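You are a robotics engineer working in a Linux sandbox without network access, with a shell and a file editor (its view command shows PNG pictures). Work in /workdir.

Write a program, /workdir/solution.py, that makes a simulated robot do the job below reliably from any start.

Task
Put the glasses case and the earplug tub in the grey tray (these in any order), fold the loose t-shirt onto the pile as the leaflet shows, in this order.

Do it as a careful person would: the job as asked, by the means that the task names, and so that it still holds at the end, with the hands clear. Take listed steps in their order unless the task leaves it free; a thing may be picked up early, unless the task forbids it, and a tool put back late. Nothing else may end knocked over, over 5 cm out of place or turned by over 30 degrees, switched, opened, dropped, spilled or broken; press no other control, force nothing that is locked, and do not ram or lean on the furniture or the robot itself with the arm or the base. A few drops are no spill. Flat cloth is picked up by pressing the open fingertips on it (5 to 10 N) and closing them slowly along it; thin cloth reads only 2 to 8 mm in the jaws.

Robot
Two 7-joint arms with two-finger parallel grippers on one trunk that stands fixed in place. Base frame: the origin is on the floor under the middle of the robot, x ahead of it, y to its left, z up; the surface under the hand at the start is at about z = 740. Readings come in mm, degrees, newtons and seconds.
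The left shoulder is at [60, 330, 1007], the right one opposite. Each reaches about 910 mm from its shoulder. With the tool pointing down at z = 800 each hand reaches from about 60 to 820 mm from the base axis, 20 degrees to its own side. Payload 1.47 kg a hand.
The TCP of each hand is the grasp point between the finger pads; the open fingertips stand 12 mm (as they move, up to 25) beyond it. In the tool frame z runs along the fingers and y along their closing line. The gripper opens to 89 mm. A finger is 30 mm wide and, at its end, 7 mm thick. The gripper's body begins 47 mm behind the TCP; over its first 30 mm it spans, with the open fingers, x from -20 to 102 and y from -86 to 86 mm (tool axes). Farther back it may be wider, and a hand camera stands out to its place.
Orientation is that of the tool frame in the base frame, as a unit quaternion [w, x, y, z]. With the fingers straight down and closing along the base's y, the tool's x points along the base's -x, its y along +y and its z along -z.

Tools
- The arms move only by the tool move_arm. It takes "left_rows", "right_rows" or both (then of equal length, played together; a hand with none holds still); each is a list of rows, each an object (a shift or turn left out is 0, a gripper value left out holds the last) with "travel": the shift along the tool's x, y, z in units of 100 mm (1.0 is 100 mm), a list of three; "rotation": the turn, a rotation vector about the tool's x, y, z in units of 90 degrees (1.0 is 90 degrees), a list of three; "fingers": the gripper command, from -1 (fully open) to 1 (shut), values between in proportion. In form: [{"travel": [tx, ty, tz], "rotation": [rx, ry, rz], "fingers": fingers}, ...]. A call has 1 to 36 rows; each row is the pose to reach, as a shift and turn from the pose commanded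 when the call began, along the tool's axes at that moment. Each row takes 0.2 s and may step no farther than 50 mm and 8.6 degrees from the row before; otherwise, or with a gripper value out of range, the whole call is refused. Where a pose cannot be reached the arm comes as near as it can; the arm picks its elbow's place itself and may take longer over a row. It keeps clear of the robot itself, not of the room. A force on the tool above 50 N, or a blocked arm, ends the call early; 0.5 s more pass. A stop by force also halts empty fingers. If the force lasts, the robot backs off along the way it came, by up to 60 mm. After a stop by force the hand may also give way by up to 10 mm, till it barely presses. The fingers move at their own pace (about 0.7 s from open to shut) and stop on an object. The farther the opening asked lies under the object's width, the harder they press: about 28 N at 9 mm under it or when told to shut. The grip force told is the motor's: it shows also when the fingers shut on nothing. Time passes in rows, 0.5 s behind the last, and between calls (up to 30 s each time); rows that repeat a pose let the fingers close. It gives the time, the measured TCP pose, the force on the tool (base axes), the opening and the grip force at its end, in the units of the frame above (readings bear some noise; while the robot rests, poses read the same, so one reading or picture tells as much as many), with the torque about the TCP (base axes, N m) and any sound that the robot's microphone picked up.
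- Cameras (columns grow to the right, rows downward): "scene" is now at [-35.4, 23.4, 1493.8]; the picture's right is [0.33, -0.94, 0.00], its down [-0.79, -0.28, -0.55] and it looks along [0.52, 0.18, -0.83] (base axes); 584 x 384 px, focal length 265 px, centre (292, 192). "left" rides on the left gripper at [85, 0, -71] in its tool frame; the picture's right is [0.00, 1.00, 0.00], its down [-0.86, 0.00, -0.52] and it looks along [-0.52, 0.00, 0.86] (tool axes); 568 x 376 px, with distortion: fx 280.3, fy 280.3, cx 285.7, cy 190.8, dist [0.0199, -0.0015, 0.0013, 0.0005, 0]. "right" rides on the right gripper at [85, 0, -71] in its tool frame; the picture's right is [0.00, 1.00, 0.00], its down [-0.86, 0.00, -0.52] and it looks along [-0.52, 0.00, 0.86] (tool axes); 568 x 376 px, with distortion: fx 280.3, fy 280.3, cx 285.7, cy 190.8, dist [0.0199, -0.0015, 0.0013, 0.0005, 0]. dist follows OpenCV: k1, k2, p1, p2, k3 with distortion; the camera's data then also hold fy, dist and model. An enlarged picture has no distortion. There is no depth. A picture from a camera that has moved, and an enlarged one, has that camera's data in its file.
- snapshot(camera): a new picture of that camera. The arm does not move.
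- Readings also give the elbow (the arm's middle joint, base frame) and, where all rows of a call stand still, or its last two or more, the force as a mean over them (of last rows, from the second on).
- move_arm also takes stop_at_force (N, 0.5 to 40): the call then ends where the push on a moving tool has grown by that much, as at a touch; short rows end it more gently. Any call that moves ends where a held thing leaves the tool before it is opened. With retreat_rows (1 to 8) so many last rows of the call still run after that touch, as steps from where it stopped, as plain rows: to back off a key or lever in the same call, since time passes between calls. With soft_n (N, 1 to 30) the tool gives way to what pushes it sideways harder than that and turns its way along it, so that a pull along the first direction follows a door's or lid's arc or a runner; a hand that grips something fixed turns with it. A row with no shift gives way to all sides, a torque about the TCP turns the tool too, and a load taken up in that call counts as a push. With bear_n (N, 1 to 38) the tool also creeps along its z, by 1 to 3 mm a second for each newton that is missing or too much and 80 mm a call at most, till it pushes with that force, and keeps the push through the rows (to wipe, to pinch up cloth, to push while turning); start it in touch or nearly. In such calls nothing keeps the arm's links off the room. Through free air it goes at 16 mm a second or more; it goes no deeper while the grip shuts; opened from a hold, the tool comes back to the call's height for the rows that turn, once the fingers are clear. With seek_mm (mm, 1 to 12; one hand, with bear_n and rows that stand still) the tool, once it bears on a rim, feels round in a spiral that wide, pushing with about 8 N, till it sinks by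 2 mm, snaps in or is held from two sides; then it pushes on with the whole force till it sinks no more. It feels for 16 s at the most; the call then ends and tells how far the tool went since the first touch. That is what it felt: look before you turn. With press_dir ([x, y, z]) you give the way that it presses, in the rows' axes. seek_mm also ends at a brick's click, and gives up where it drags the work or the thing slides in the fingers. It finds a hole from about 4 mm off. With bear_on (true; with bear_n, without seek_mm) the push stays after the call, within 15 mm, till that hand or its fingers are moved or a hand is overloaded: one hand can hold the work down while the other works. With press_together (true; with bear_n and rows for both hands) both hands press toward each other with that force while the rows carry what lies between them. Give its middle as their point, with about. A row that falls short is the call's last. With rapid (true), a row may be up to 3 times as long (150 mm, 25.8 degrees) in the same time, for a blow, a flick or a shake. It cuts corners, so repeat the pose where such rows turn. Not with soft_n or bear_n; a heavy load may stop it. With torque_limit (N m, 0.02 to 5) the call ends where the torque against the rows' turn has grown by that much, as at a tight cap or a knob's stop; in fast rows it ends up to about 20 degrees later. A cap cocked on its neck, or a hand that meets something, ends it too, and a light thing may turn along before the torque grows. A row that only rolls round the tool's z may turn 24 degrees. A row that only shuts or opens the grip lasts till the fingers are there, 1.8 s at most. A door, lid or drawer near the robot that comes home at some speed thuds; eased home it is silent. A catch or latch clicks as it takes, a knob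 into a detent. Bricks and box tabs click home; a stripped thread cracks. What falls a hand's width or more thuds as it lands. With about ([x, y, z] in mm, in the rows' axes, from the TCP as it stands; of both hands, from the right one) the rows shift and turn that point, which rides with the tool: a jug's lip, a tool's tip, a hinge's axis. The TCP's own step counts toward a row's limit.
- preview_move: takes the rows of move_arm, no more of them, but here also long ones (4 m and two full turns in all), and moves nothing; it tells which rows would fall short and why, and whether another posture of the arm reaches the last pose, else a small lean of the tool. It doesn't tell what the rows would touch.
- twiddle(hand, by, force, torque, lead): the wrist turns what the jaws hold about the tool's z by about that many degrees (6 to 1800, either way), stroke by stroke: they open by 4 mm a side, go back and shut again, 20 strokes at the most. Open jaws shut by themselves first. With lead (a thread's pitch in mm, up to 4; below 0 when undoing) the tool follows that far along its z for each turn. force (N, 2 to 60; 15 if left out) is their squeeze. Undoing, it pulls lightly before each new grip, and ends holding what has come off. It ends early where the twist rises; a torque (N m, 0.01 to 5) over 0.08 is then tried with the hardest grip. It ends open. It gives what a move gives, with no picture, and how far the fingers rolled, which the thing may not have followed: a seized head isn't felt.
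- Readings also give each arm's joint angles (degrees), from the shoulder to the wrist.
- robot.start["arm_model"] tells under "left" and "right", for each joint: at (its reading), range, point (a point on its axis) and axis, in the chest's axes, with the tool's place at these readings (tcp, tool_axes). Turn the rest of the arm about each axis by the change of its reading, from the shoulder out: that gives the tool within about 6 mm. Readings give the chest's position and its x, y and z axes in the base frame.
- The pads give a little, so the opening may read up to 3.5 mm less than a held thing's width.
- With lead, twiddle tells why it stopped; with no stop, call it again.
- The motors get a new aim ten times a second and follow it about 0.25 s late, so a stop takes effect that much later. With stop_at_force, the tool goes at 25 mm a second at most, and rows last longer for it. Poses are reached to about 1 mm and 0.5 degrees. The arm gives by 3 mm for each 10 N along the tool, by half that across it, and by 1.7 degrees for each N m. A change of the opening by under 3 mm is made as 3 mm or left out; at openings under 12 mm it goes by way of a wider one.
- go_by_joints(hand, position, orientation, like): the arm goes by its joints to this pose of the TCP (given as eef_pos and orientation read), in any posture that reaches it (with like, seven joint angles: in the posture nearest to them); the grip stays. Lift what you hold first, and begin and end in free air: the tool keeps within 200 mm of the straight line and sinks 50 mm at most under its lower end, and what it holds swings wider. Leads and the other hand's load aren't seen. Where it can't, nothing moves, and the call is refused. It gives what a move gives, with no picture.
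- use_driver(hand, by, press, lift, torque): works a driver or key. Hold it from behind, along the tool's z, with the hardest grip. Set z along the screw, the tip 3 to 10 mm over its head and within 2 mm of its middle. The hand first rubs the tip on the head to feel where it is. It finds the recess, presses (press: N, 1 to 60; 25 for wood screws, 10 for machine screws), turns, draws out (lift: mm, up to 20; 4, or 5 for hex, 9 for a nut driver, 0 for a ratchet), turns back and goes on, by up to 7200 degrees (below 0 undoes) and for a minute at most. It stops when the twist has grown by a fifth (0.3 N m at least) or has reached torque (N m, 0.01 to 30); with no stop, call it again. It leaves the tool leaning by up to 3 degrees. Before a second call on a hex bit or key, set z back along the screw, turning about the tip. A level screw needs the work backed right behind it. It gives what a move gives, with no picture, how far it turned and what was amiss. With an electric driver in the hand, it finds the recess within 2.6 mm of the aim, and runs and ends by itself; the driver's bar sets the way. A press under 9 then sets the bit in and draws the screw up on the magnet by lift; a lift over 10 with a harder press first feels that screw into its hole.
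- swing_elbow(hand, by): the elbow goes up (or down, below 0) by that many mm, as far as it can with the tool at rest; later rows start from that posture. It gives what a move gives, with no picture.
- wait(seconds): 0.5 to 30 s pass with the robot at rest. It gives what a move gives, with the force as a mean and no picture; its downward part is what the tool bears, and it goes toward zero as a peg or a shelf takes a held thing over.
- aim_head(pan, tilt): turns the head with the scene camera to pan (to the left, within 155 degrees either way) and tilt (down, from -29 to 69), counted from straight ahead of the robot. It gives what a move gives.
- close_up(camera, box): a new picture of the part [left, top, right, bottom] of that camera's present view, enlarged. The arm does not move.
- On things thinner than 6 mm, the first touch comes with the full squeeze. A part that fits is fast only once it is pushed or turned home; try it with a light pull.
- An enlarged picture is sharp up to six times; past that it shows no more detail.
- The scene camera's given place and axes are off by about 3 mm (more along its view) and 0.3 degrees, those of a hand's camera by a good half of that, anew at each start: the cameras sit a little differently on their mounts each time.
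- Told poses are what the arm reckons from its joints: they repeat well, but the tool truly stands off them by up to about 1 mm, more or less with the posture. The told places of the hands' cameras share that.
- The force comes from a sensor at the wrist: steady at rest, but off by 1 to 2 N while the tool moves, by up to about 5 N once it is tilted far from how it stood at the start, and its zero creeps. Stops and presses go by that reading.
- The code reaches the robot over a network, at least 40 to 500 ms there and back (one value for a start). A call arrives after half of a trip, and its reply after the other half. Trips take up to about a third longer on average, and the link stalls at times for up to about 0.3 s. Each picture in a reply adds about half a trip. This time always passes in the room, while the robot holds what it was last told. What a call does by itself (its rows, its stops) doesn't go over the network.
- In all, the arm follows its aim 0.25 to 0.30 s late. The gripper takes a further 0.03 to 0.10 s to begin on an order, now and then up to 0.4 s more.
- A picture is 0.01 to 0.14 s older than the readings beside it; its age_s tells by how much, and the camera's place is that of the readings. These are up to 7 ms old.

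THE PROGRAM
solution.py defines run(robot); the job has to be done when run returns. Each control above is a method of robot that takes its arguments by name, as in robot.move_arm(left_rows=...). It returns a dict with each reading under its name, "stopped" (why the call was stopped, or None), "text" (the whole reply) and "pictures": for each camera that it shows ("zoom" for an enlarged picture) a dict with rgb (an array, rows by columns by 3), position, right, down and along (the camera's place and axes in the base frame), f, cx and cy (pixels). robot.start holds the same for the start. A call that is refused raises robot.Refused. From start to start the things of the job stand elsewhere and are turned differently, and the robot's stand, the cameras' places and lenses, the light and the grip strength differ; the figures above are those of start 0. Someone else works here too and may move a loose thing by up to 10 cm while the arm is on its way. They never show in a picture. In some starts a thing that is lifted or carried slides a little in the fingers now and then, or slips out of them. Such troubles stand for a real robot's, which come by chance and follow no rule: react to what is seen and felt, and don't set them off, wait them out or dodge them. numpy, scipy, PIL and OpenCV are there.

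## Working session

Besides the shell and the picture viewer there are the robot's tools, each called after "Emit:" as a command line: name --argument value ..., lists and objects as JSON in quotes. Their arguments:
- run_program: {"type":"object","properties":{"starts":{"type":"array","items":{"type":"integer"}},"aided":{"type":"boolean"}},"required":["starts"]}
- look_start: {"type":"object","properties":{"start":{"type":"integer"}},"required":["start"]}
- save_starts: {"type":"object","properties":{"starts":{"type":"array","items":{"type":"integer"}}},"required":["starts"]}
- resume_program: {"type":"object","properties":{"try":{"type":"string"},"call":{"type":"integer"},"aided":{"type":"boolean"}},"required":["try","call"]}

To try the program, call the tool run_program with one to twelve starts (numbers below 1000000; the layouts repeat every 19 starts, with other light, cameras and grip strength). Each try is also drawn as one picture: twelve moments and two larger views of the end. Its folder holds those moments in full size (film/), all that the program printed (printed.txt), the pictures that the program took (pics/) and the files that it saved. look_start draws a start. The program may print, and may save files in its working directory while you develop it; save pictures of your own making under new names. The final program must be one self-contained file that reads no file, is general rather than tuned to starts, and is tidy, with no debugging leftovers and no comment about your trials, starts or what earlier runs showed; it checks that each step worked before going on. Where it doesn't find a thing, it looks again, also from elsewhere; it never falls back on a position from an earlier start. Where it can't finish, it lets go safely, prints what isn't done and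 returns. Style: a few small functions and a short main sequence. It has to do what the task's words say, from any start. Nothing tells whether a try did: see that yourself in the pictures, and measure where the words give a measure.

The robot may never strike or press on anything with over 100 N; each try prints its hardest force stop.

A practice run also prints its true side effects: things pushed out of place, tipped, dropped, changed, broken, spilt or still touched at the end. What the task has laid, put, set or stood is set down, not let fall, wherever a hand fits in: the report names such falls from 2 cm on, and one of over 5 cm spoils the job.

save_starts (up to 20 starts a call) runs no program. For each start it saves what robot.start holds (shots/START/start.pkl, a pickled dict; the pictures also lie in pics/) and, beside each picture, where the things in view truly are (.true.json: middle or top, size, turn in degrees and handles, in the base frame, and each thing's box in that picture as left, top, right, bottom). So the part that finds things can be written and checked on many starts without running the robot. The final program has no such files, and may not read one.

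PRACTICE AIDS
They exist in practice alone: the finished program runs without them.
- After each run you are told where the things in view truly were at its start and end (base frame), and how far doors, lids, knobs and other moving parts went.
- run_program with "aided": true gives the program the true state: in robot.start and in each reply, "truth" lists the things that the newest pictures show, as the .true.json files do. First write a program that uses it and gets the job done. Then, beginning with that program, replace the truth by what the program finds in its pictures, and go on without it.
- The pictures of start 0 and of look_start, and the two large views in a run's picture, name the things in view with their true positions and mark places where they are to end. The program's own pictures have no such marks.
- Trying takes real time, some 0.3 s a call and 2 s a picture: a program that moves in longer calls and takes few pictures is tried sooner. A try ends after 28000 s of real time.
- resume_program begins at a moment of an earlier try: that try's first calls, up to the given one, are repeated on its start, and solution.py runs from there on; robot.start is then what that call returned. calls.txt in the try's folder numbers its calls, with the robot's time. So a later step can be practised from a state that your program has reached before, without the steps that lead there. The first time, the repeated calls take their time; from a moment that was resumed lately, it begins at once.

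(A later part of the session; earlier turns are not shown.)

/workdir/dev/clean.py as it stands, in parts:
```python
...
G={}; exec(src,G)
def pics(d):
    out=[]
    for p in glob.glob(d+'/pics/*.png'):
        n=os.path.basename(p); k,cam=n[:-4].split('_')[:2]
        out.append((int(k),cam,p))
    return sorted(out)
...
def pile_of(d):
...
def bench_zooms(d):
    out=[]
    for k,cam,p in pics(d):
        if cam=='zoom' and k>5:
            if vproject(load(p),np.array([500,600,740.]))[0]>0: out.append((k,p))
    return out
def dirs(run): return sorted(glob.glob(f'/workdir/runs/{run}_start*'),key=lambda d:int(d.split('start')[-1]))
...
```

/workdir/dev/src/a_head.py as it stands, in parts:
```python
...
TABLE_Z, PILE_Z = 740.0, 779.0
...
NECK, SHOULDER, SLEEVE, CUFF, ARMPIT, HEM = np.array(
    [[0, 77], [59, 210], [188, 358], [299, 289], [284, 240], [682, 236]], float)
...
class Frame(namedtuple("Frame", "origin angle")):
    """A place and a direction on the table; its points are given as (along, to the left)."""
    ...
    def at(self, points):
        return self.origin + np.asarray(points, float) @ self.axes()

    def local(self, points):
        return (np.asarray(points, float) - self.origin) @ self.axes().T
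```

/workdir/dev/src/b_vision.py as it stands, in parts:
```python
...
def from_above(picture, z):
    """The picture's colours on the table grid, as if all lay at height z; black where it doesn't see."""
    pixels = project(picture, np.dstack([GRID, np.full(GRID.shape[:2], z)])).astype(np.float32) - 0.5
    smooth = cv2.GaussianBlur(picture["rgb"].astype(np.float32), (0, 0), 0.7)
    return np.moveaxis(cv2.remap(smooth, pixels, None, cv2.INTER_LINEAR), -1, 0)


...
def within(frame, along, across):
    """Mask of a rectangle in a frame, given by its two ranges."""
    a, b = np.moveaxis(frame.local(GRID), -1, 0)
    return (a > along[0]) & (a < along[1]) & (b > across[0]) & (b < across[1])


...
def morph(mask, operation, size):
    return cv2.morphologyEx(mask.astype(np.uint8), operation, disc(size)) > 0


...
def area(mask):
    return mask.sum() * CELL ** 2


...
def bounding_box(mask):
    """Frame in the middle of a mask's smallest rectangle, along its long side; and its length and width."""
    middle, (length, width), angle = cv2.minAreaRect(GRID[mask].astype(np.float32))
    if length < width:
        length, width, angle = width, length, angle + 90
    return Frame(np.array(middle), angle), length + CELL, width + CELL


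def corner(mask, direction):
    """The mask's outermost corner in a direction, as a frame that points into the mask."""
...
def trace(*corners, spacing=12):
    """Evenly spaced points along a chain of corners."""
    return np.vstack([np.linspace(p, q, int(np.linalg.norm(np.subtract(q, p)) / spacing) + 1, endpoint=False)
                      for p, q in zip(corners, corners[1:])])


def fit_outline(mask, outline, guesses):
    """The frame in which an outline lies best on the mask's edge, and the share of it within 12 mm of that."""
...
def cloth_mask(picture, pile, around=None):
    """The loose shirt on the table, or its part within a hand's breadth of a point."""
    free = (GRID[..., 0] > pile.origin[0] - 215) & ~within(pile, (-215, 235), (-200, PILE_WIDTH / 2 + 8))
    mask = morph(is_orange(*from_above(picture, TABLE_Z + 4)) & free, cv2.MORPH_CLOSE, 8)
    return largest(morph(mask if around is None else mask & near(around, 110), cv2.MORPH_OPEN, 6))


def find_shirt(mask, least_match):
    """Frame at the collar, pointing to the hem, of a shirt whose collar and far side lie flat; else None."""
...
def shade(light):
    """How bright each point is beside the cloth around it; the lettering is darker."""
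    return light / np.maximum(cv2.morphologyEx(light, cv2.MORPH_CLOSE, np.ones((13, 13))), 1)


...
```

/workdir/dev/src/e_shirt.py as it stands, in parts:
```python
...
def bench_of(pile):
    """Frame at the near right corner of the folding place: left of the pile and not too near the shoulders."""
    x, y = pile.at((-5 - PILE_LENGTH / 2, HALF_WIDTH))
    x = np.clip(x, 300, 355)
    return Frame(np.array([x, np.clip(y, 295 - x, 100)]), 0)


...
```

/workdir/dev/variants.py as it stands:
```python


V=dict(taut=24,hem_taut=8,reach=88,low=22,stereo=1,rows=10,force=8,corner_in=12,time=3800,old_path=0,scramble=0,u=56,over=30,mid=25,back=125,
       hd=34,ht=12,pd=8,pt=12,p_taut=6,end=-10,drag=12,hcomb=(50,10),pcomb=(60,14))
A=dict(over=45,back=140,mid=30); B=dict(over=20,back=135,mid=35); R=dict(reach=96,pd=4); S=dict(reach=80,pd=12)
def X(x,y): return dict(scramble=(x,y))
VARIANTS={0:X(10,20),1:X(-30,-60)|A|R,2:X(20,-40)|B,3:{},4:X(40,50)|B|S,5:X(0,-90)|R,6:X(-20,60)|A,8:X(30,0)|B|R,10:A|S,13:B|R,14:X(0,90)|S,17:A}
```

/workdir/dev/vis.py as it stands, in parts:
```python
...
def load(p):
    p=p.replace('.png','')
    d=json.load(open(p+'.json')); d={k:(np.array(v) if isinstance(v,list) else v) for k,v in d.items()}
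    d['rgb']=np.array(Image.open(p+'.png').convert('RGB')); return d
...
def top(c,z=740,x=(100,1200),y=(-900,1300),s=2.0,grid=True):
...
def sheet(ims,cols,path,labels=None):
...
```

View /tmp/a.png

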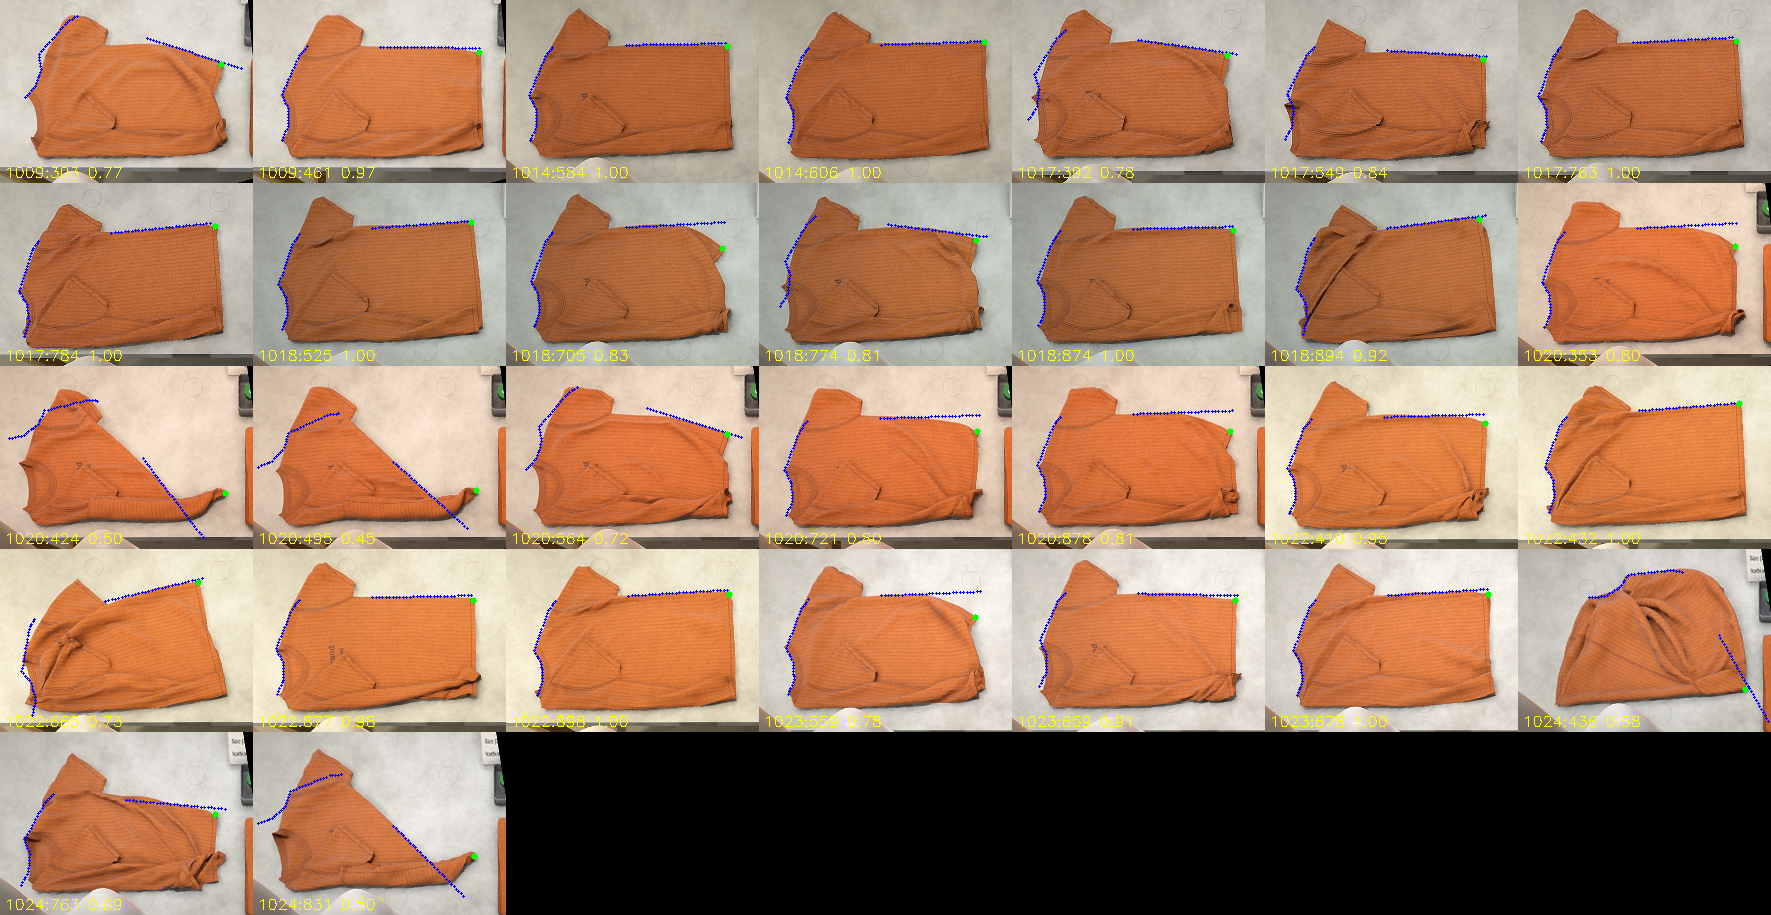

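```bash
cd /workdir; cat > dev/t_flat2.py <<'EOF'
import sys; sys.path.insert(0,'/workdir/dev')
from clean import *
globals().update({k:v for k,v in G.items() if k not in('load','sheet','top','__name__','pics')})
import warnings; warnings.simplefilter('ignore')
ims=[];L=[]
tp = trace(NECK * (1, -1), (22, -30), (22, 30), NECK, SHOULDER, (3 * SHOULDER + SLEEVE) / 4)
for d in dirs('041')+dirs('040'):
    if '040_' in d:
        o,a=next(v['frames'][0] for v in pickle.load(open(d+'/steps.pkl','rb')).values() if v['frames']); pile=Frame(np.array(o),a)
    else: pile=pile_of(d)
    Z=bench_zooms(d); P=pics(d); bench=bench_of(pile)
    for i,(k,p) in enumerate(Z):
        if i<2: continue
        prev=Z[i-1][0]; between=[cam for kk,cam,pp in P if prev<kk<k]
        if between!=['left','right','scene']: continue
        c=load(p); mask=cloth_mask(c,pile)
        if bounding_box(mask)[2]<320: continue
        shirt,match=fit_outline(mask,tp,[Frame(bench.at((145,740)),-86)])
        cr=corner(mask, shirt.angle + 35).origin
        sh=shade(from_above(c,TABLE_Z+4)[0]); ch=sh[within(shirt,(140,200),(0,95))]
        st=np.sort(ch)[[5,15,30]]
        print(d[-8:],k,'match %.2f hem %.0f ang %.0f'%(match,np.linalg.norm(cr - shirt.at(HEM)),shirt.angle),bench.local(shirt.origin).round(),st.round(2))
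        q=shirt.at((165,30)); im=top(c,z=744,x=(q[0]-90,q[0]+90),y=(q[1]-80,q[1]+180),s=1.5,grid=False)
        ims.append(im); L.append(f'{d[-4:]}:{k} {st[1]:.2f}')
sheet(ims,10,'/tmp/a.png',L)
EOF
python3 dev/t_flat2.py
```

```text
tart1007 179 match 1.00 hem 10 ang -85 [136. 729.] [0.92 0.92 0.93]
tart1009 178 match 1.00 hem 12 ang -85 [146. 731.] [0.75 0.77 0.82]
tart1009 303 match 1.00 hem 82 ang -87 [152. 727.] [0.77 0.8  0.83]
tart1009 461 match 1.00 hem 21 ang -89 [156. 731.] [0.88 0.9  0.92]
tart1014 178 match 1.00 hem 27 ang -85 [152. 735.] [0.92 0.93 0.93]
tart1014 584 match 1.00 hem 21 ang -87 [153. 747.] [0.7  0.72 0.74]
tart1014 606 match 1.00 hem 4 ang -87 [144. 736.] [0.87 0.88 0.89]
tart1016 181 match 1.00 hem 17 ang -86 [140. 738.] [0.9  0.91 0.92]
tart1017 179 match 1.00 hem 17 ang -84 [153. 752.] [0.89 0.9  0.91]
tart1017 392 match 0.97 hem 41 ang -88 [151. 760.] [0.67 0.74 0.81]
tart1017 549 match 1.00 hem 36 ang -87 [117. 759.] [0.89 0.89 0.9 ]
tart1017 763 match 1.00 hem 12 ang -86 [148. 755.] [0.86 0.89 0.91]
tart1017 784 match 1.00 hem 15 ang -86 [117. 760.] [0.81 0.84 0.85]
tart1018 176 match 1.00 hem 18 ang -84 [136. 745.] [0.91 0.92 0.92]
tart1018 525 match 1.00 hem 11 ang -85 [136. 737.] [0.88 0.88 0.9 ]
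tart1018 705 match 1.00 hem 79 ang -87 [141. 740.] [0.7  0.72 0.74]
tart1018 774 match 1.00 hem 54 ang -86 [134. 747.] [0.69 0.73 0.75]
tart1018 874 match 1.00 hem 12 ang -88 [143. 742.] [0.69 0.73 0.79]
tart1018 894 match 1.00 hem 48 ang -86 [131. 717.] [0.89 0.91 0.93]
tart1019 176 match 1.00 hem 25 ang -88 [148. 728.] [0.9  0.91 0.92]
tart1020 176 match 1.00 hem 16 ang -87 [143. 737.] [0.89 0.9  0.91]
tart1020 353 match 1.00 hem 94 ang -85 [143. 741.] [0.73 0.78 0.83]
tart1020 424 match 1.00 hem 280 ang -87 [145. 755.] [0.73 0.75 0.79]
tart1020 495 match 1.00 hem 275 ang -86 [130. 747.] [0.73 0.75 0.81]
tart1020 564 match 1.00 hem 84 ang -87 [146. 740.] [0.72 0.74 0.77]
tart1020 721 match 1.00 hem 78 ang -86 [126. 737.] [0.82 0.89 0.93]
tart1020 878 match 1.00 hem 66 ang -88 [139. 740.] [0.87 0.88 0.9 ]
tart1022 177 match 1.00 hem 33 ang -83 [131. 746.] [0.89 0.9  0.9 ]
tart1022 410 match 1.00 hem 44 ang -87 [130. 748.] [0.74 0.76 0.78]
tart1022 432 match 1.00 hem 19 ang -87 [140. 732.] [0.82 0.85 0.88]
tart1022 665 match 1.00 hem 119 ang -89 [104. 752.] [0.64 0.68 0.73]
tart1022 877 match 1.00 hem 42 ang -85 [139. 746.] [0.72 0.73 0.75]
tart1022 898 match 1.00 hem 14 ang -88 [136. 732.] [0.89 0.91 0.92]
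tart1023 178 match 1.00 hem 30 ang -85 [138. 738.] [0.88 0.88 0.9 ]
tart1023 559 match 1.00 hem 104 ang -86 [145. 731.] [0.9  0.92 0.93]
tart1023 659 match 1.00 hem 23 ang -88 [148. 736.] [0.73 0.75 0.77]
tart1023 678 match 1.00 hem 10 ang -86 [131. 728.] [0.92 0.93 0.94]
tart1024 176 match 0.91 hem 25 ang -83 [146. 745.] [0.85 0.87 0.89]
tart1024 436 match 0.79 hem 133 ang -101 [182. 696.] [0.85 0.86 0.87]
tart1024 763 match 0.82 hem 52 ang -92 [105. 750.] [0.92 0.93 0.94]
tart1024 831 match 0.97 hem 257 ang -86 [119. 755.] [0.74 0.82 0.93]
tart1025 178 match 1.00 hem 27 ang -87 [149. 742.] [0.64 0.65 0.67]
0_start0 377 match 1.00 hem 37 ang -88 [150. 738.] [0.83 0.84 0.85]
0_start1 252 match 1.00 hem 34 ang -88 [142. 744.] [0.89 0.9  0.91]
0_start2 224 match 1.00 hem 61 ang -87 [141. 746.] [0.74 0.76 0.79]
0_start2 393 match 1.00 hem 29 ang -85 [141. 742.] [0.72 0.74 0.75]
0_start2 414 match 1.00 hem 19 ang -87 [135. 730.] [0.86 0.88 0.9 ]
0_start3 169 match 1.00 hem 32 ang -85 [149. 742.] [0.91 0.92 0.92]
0_start4 222 match 1.00 hem 9 ang -89 [132. 743.] [0.72 0.73 0.75]
0_start4 246 match 1.00 hem 34 ang -84 [119. 728.] [0.93 0.94 0.94]
0_start6 219 match 1.00 hem 7 ang -86 [149. 748.] [0.88 0.9  0.9 ]
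0_start8 254 match 1.00 hem 56 ang -82 [150. 756.] [0.73 0.75 0.77]
0_start8 276 match 1.00 hem 8 ang -86 [150. 732.] [0.88 0.89 0.9 ]
_start10 168 match 1.00 hem 18 ang -86 [150. 746.] [0.9  0.91 0.92]
_start10 396 match 1.00 hem 29 ang -82 [143. 743.] [0.72 0.74 0.77]
_start10 418 match 1.00 hem 39 ang -89 [141. 750.] [0.77 0.84 0.89]
_start13 168 match 1.00 hem 17 ang -85 [148. 741.] [0.84 0.85 0.86]
_start14 223 match 1.00 hem 72 ang -86 [133. 757.] [0.68 0.72 0.73]
_start14 298 match 1.00 hem 13 ang -85 [143. 749.] [0.71 0.72 0.75]
_start17 171 match 0.97 hem 41 ang -86 [121. 737.] [0.91 0.93 0.93]
```

View /tmp/a.png

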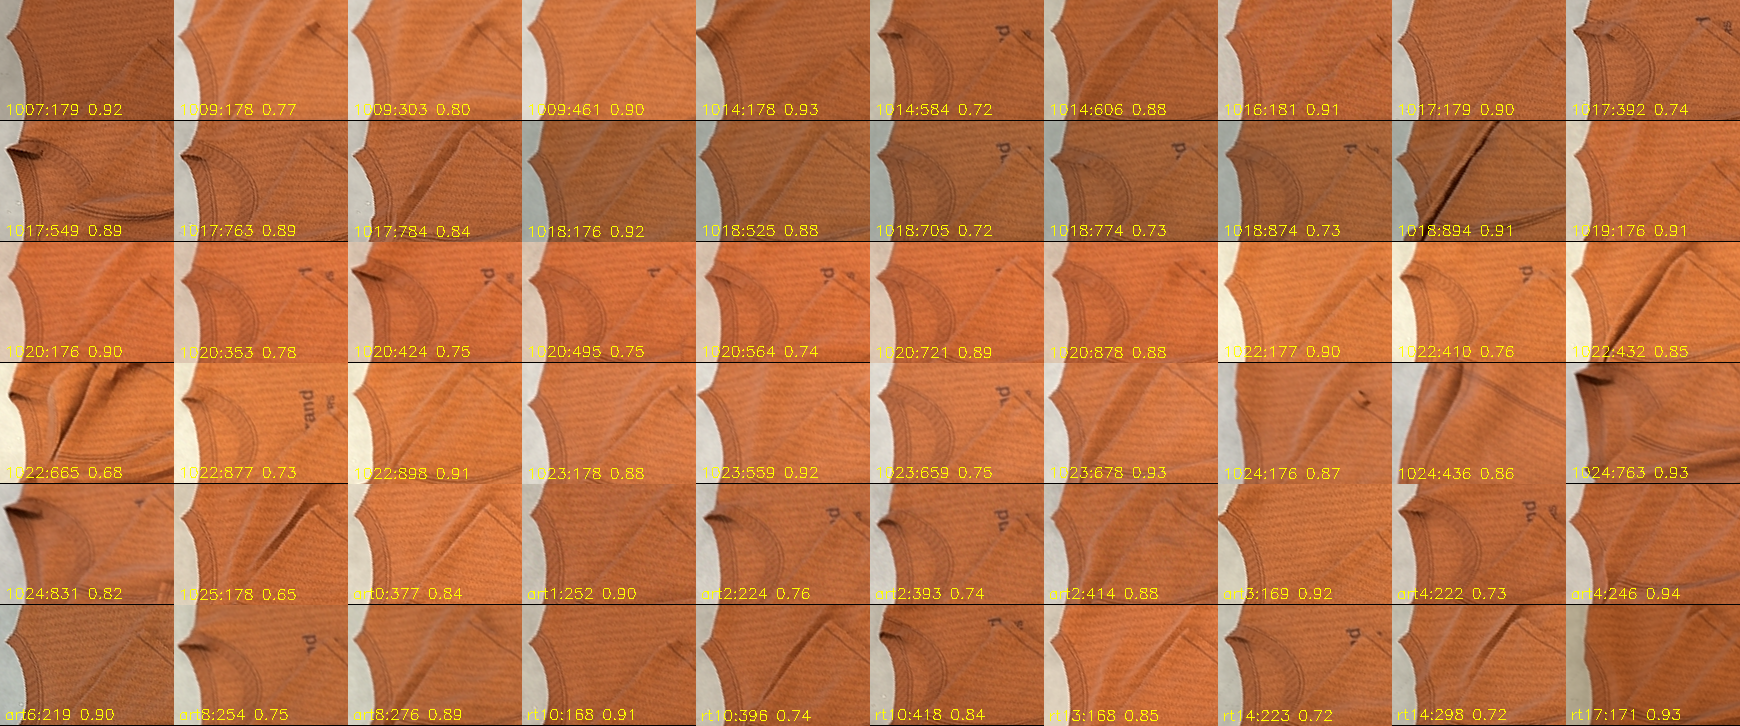

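```bash
cd /workdir; cat > dev/t_ink.py <<'EOF'
import sys; sys.path.insert(0,'/workdir/dev')
from clean import *
globals().update({k:v for k,v in G.items() if k not in('load','sheet','top','__name__','pics')})
import warnings; warnings.simplefilter('ignore')
from multiprocessing import Pool
tp = trace(NECK * (1, -1), (22, -30), (22, 30), NECK, SHOULDER, (3 * SHOULDER + SLEEVE) / 4)
def job(d):
    out=[]
    if '041_' not in d:
        o,a=next(v['frames'][0] for v in pickle.load(open(d+'/steps.pkl','rb')).values() if v['frames']); pile=Frame(np.array(o),a)
    else: pile=pile_of(d)
    Z=bench_zooms(d); P=pics(d); bench=bench_of(pile)
    for i,(k,p) in enumerate(Z):
        if i<1: continue
        prev=Z[i-1][0]; between=[cam for kk,cam,pp in P if prev<kk<k]
        c=load(p); mask=cloth_mask(c,pile)
        if area(mask)<50000 or bounding_box(mask)[2]<320: continue
        if between==['left','right','scene']: shirt,match=fit_outline(mask,tp,[Frame(bench.at((145,740)),-86)]); kind='T'
        else: shirt=find_shirt(mask,0.65); kind='S'
        if shirt is None: continue
        r,g,b=from_above(c,TABLE_Z+4); reg=within(shirt,(135,225),(-70,95))
        old=np.percentile(shade(r)[within(shirt,(135,225),(-70,70))],1.5)
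        ratio=cv2.GaussianBlur(r,(0,0),0.8)/(cv2.GaussianBlur(b,(0,0),0.8)+1)
        rr=ratio[reg]/np.median(ratio[reg]); new=np.sort(rr)[12]
        q=shirt.at((165,10)); im=top(c,z=744,x=(q[0]-110,q[0]+110),y=(q[1]-100,q[1]+160),s=2,grid=False)
        out.append((new,old,kind,d[-4:],k,im))
    return out
with Pool(3) as p: R=sorted(sum(p.map(job,dirs('041')+dirs('040')+dirs('039')),[]),key=lambda t:(t[2],t[0]))
sheet([t[-1] for t in R],14,'/tmp/a.png',[f'{t[2]} {t[0]:.2f} {t[1]:.2f}' for t in R]); print(len(R))
EOF
time python3 dev/t_ink.py
```

```text
144
real	0m31.608s
user	0m49.360s
sys	0m5.792s
```

View /tmp/a.png

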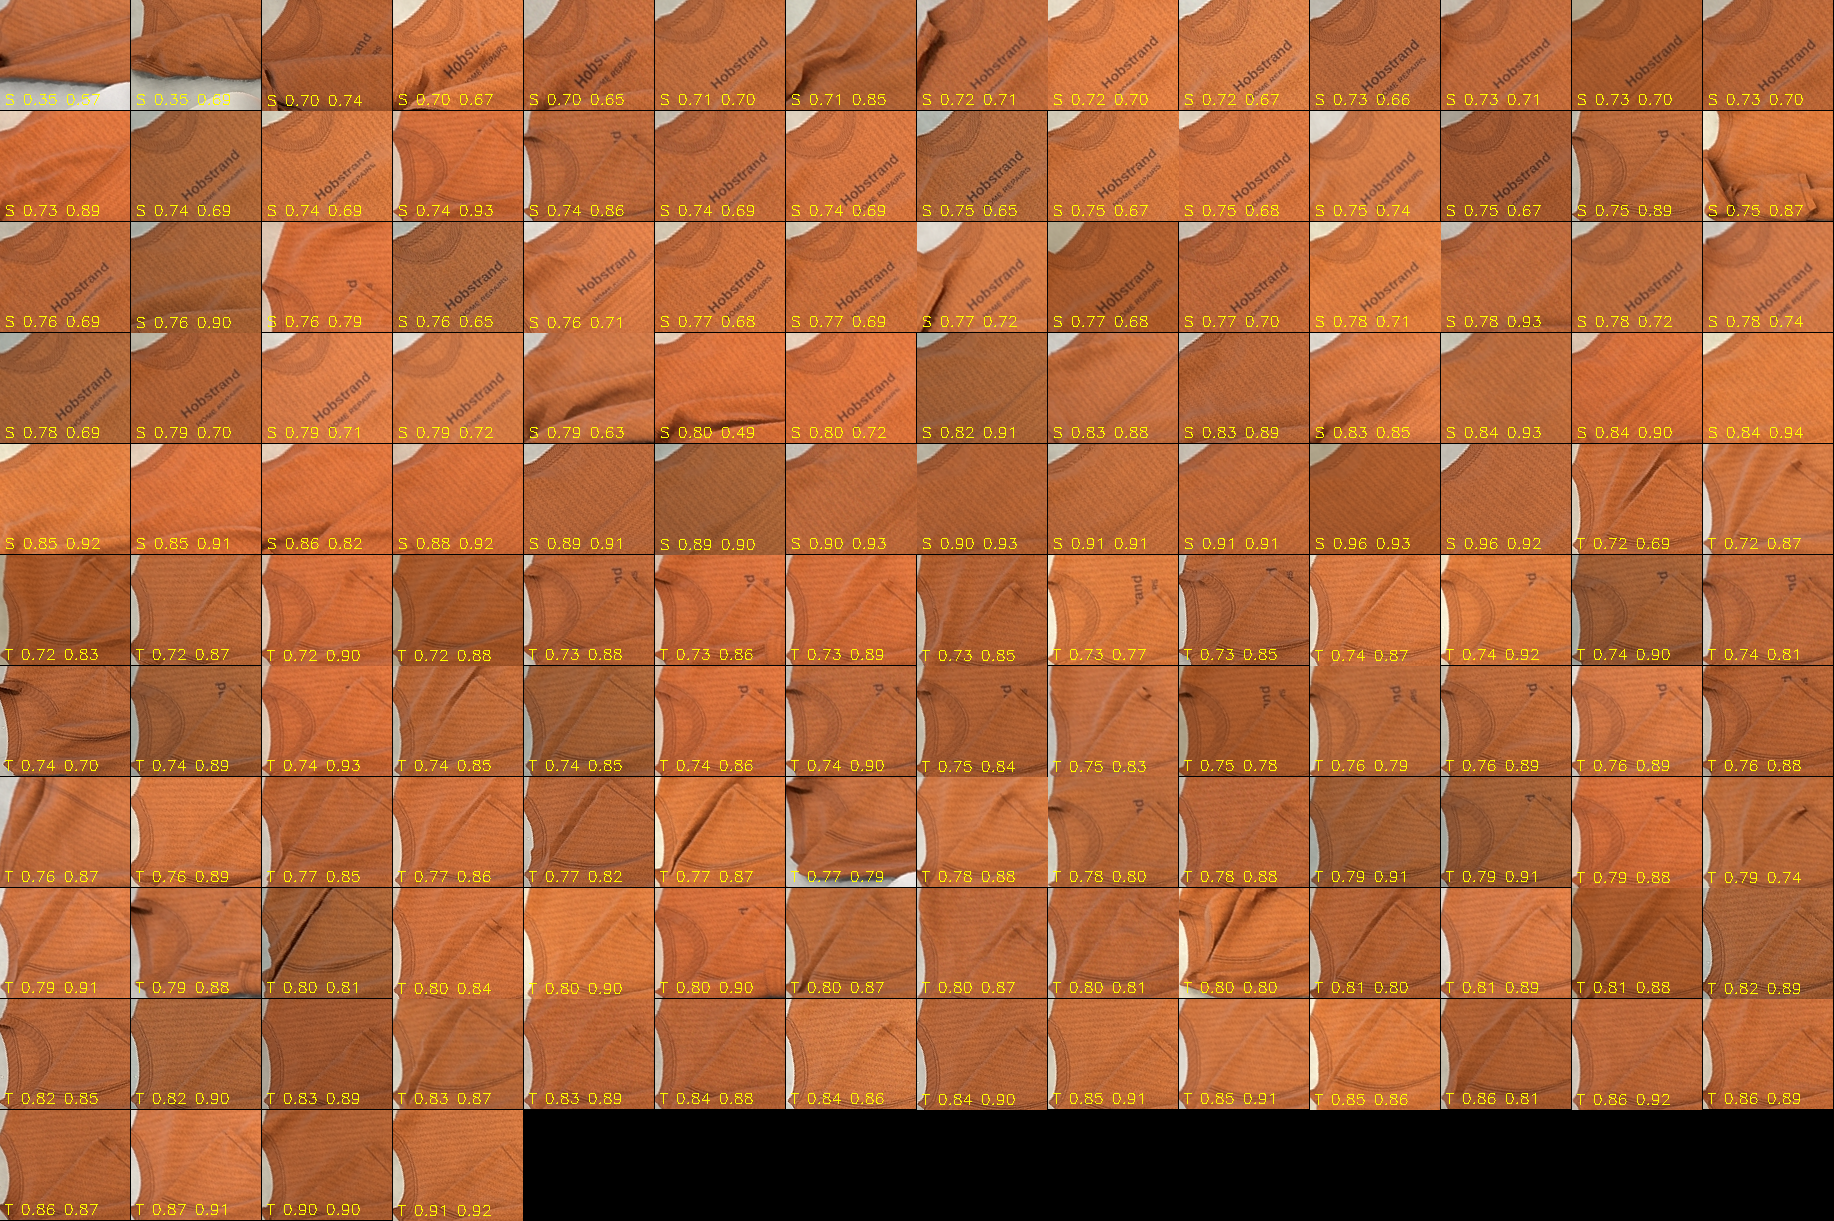

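```bash
cd /workdir; python3 - <<'EOF'
s=open('dev/t_ink.py').read()
s=s.replace("rr=ratio[reg]/np.median(ratio[reg]); new=np.sort(rr)[12]","reg&=morph(mask,cv2.MORPH_ERODE,16); rr=np.maximum(ratio[reg]/np.median(ratio[reg]),shade(r)[reg]); new=np.sort(rr)[8]")
open('dev/t_ink.py','w').write(s)
EOF
python3 dev/t_ink.py
```

```text
144
```

View /tmp/a.png

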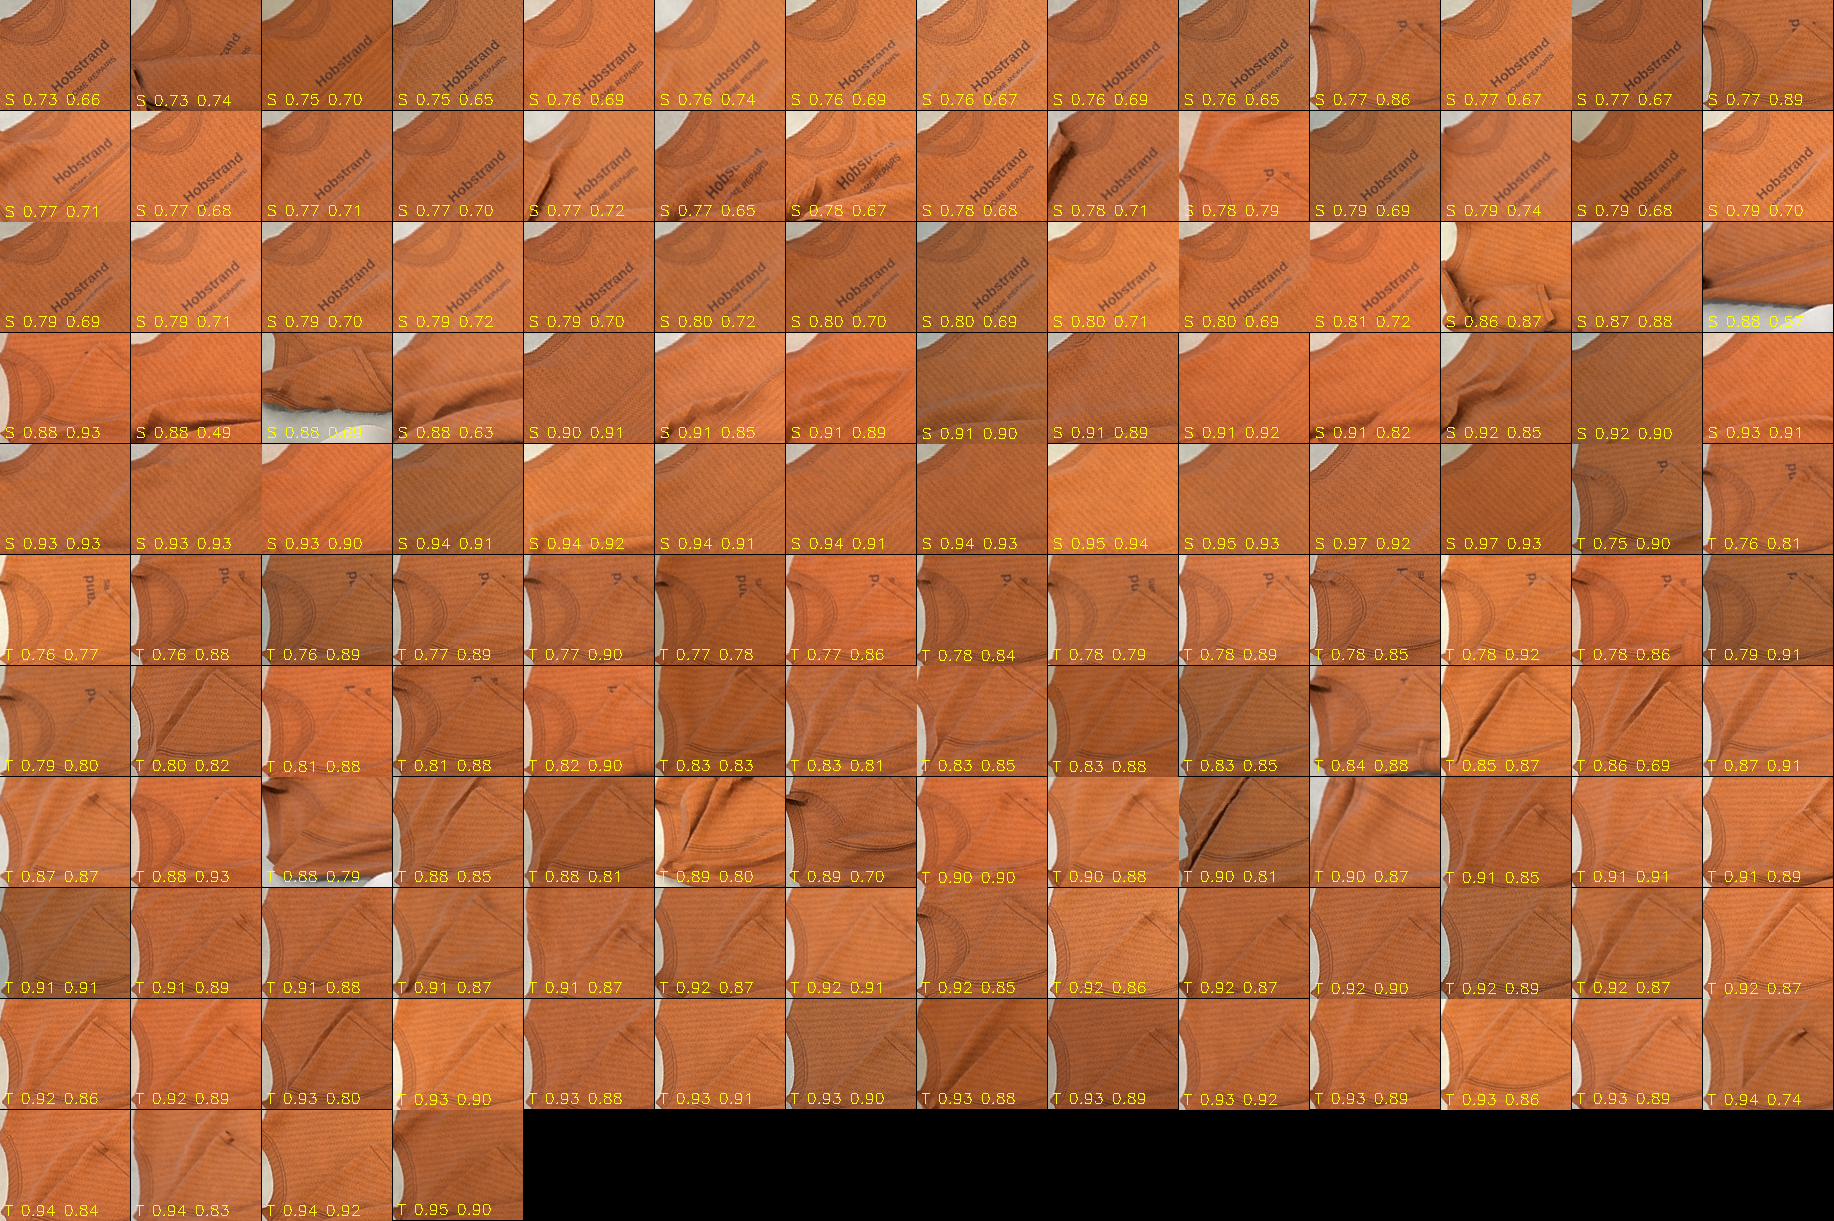

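```bash
cd /workdir; python3 - <<'EOF'
s=open('dev/t_ink.py').read()
s=s.replace("rr=np.maximum(ratio[reg]/np.median(ratio[reg]),shade(r)[reg]); new=np.sort(rr)[8]","ratio=r/(b+1); new=4.0*((ratio[reg]/np.median(ratio[reg])<0.87)&(shade(r)[reg]<0.82)).sum()")
s=s.replace("sheet([t[-1]","print([(t[2],int(t[0]),round(float(t[1]),2)) for t in R if t[2]=='S']); sheet([t[-1]")
open('dev/t_ink.py','w').write(s)
EOF
python3 dev/t_ink.py; cat dev/build.py
```

```text
[('S', 0, 0.93), ('S', 0, 0.91), ('S', 0, 0.89), ('S', 0, 0.92), ('S', 0, 0.91), ('S', 0, 0.9), ('S', 0, 0.9), ('S', 0, 0.89), ('S', 0, 0.9), ('S', 0, 0.92), ('S', 0, 0.82), ('S', 0, 0.91), ('S', 0, 0.94), ('S', 0, 0.87), ('S', 0, 0.92), ('S', 0, 0.85), ('S', 0, 0.57), ('S', 0, 0.63), ('S', 0, 0.88), ('S', 0, 0.93), ('S', 0, 0.93), ('S', 0, 0.91), ('S', 0, 0.85), ('S', 0, 0.91), ('S', 0, 0.93), ('S', 0, 0.93), ('S', 8, 0.69), ('S', 12, 0.49), ('S', 12, 0.93), ('S', 200, 0.79), ('S', 224, 0.86), ('S', 252, 0.89), ('S', 512, 0.67), ('S', 536, 0.65), ('S', 536, 0.74), ('S', 560, 0.71), ('S', 608, 0.72), ('S', 704, 0.69), ('S', 732, 0.7), ('S', 732, 0.72), ('S', 732, 0.7), ('S', 788, 0.71), ('S', 796, 0.69), ('S', 812, 0.68), ('S', 820, 0.7), ('S', 848, 0.7), ('S', 868, 0.7), ('S', 896, 0.69), ('S', 948, 0.74), ('S', 964, 0.71), ('S', 968, 0.69), ('S', 996, 0.67), ('S', 1020, 0.68), ('S', 1024, 0.69), ('S', 1028, 0.71), ('S', 1052, 0.72), ('S', 1052, 0.71), ('S', 1052, 0.69), ('S', 1108, 0.7), ('S', 1192, 0.74), ('S', 1200, 0.72), ('S', 1200, 0.69), ('S', 1248, 0.68), ('S', 1252, 0.67), ('S', 1280, 0.67), ('S', 1396, 0.65), ('S', 1460, 0.65), ('S', 1684, 0.66)]
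144
"""build.py final | dev [extra.py] | resume TRY step@call 'code' [extra.py]"""
import sys,glob,pickle
src=''.join(open(f).read() for f in sorted(glob.glob('/workdir/dev/src/[a-y]_*.py')))
mode=sys.argv[1]
if mode!='final':
    resume=None; extra=sys.argv[2:] 
    if mode=='resume':
        S=pickle.load(open(f'/workdir/runs/{sys.argv[2]}/steps.pkl','rb')); s=S[sys.argv[3]]
        resume=dict(call=int(sys.argv[3].split('@')[1]),aims=s['aims'],openings=s['openings'],pile=s['frames'][0],code=sys.argv[4],start=int(sys.argv[2].split('start')[1])); extra=sys.argv[5:]
    for e in extra: src+='\n\n'+open(e).read()
    import json; ids={n:pickle.load(open(f'/workdir/shots/{n}/start.pkl','rb'))['right_eef_pos'] for n in range(19)}
    ids={n:[float(x) for x in v] for n,v in ids.items()}
    src+=open('/workdir/dev/variants.py').read()
    src+=f'''
IDS={ids!r}
RESUME={resume!r}
STEPS="locate_pile stow pick_up set_down trail stretch_out free_hem turn_over spread_face_down fold_far_side fold_hem lay_on_pile measure_strip fold_shirt smooth_down clear_pile put_down"
VALUES="find_pile fit_tray find_thing find_shirt is_face_up tauten"
'''+open('/workdir/dev/src/z_dev.py').read()
open('/workdir/solution.py','w').write(src); compile(src,'s','exec'); print(len(src.splitlines()),'lines')
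```

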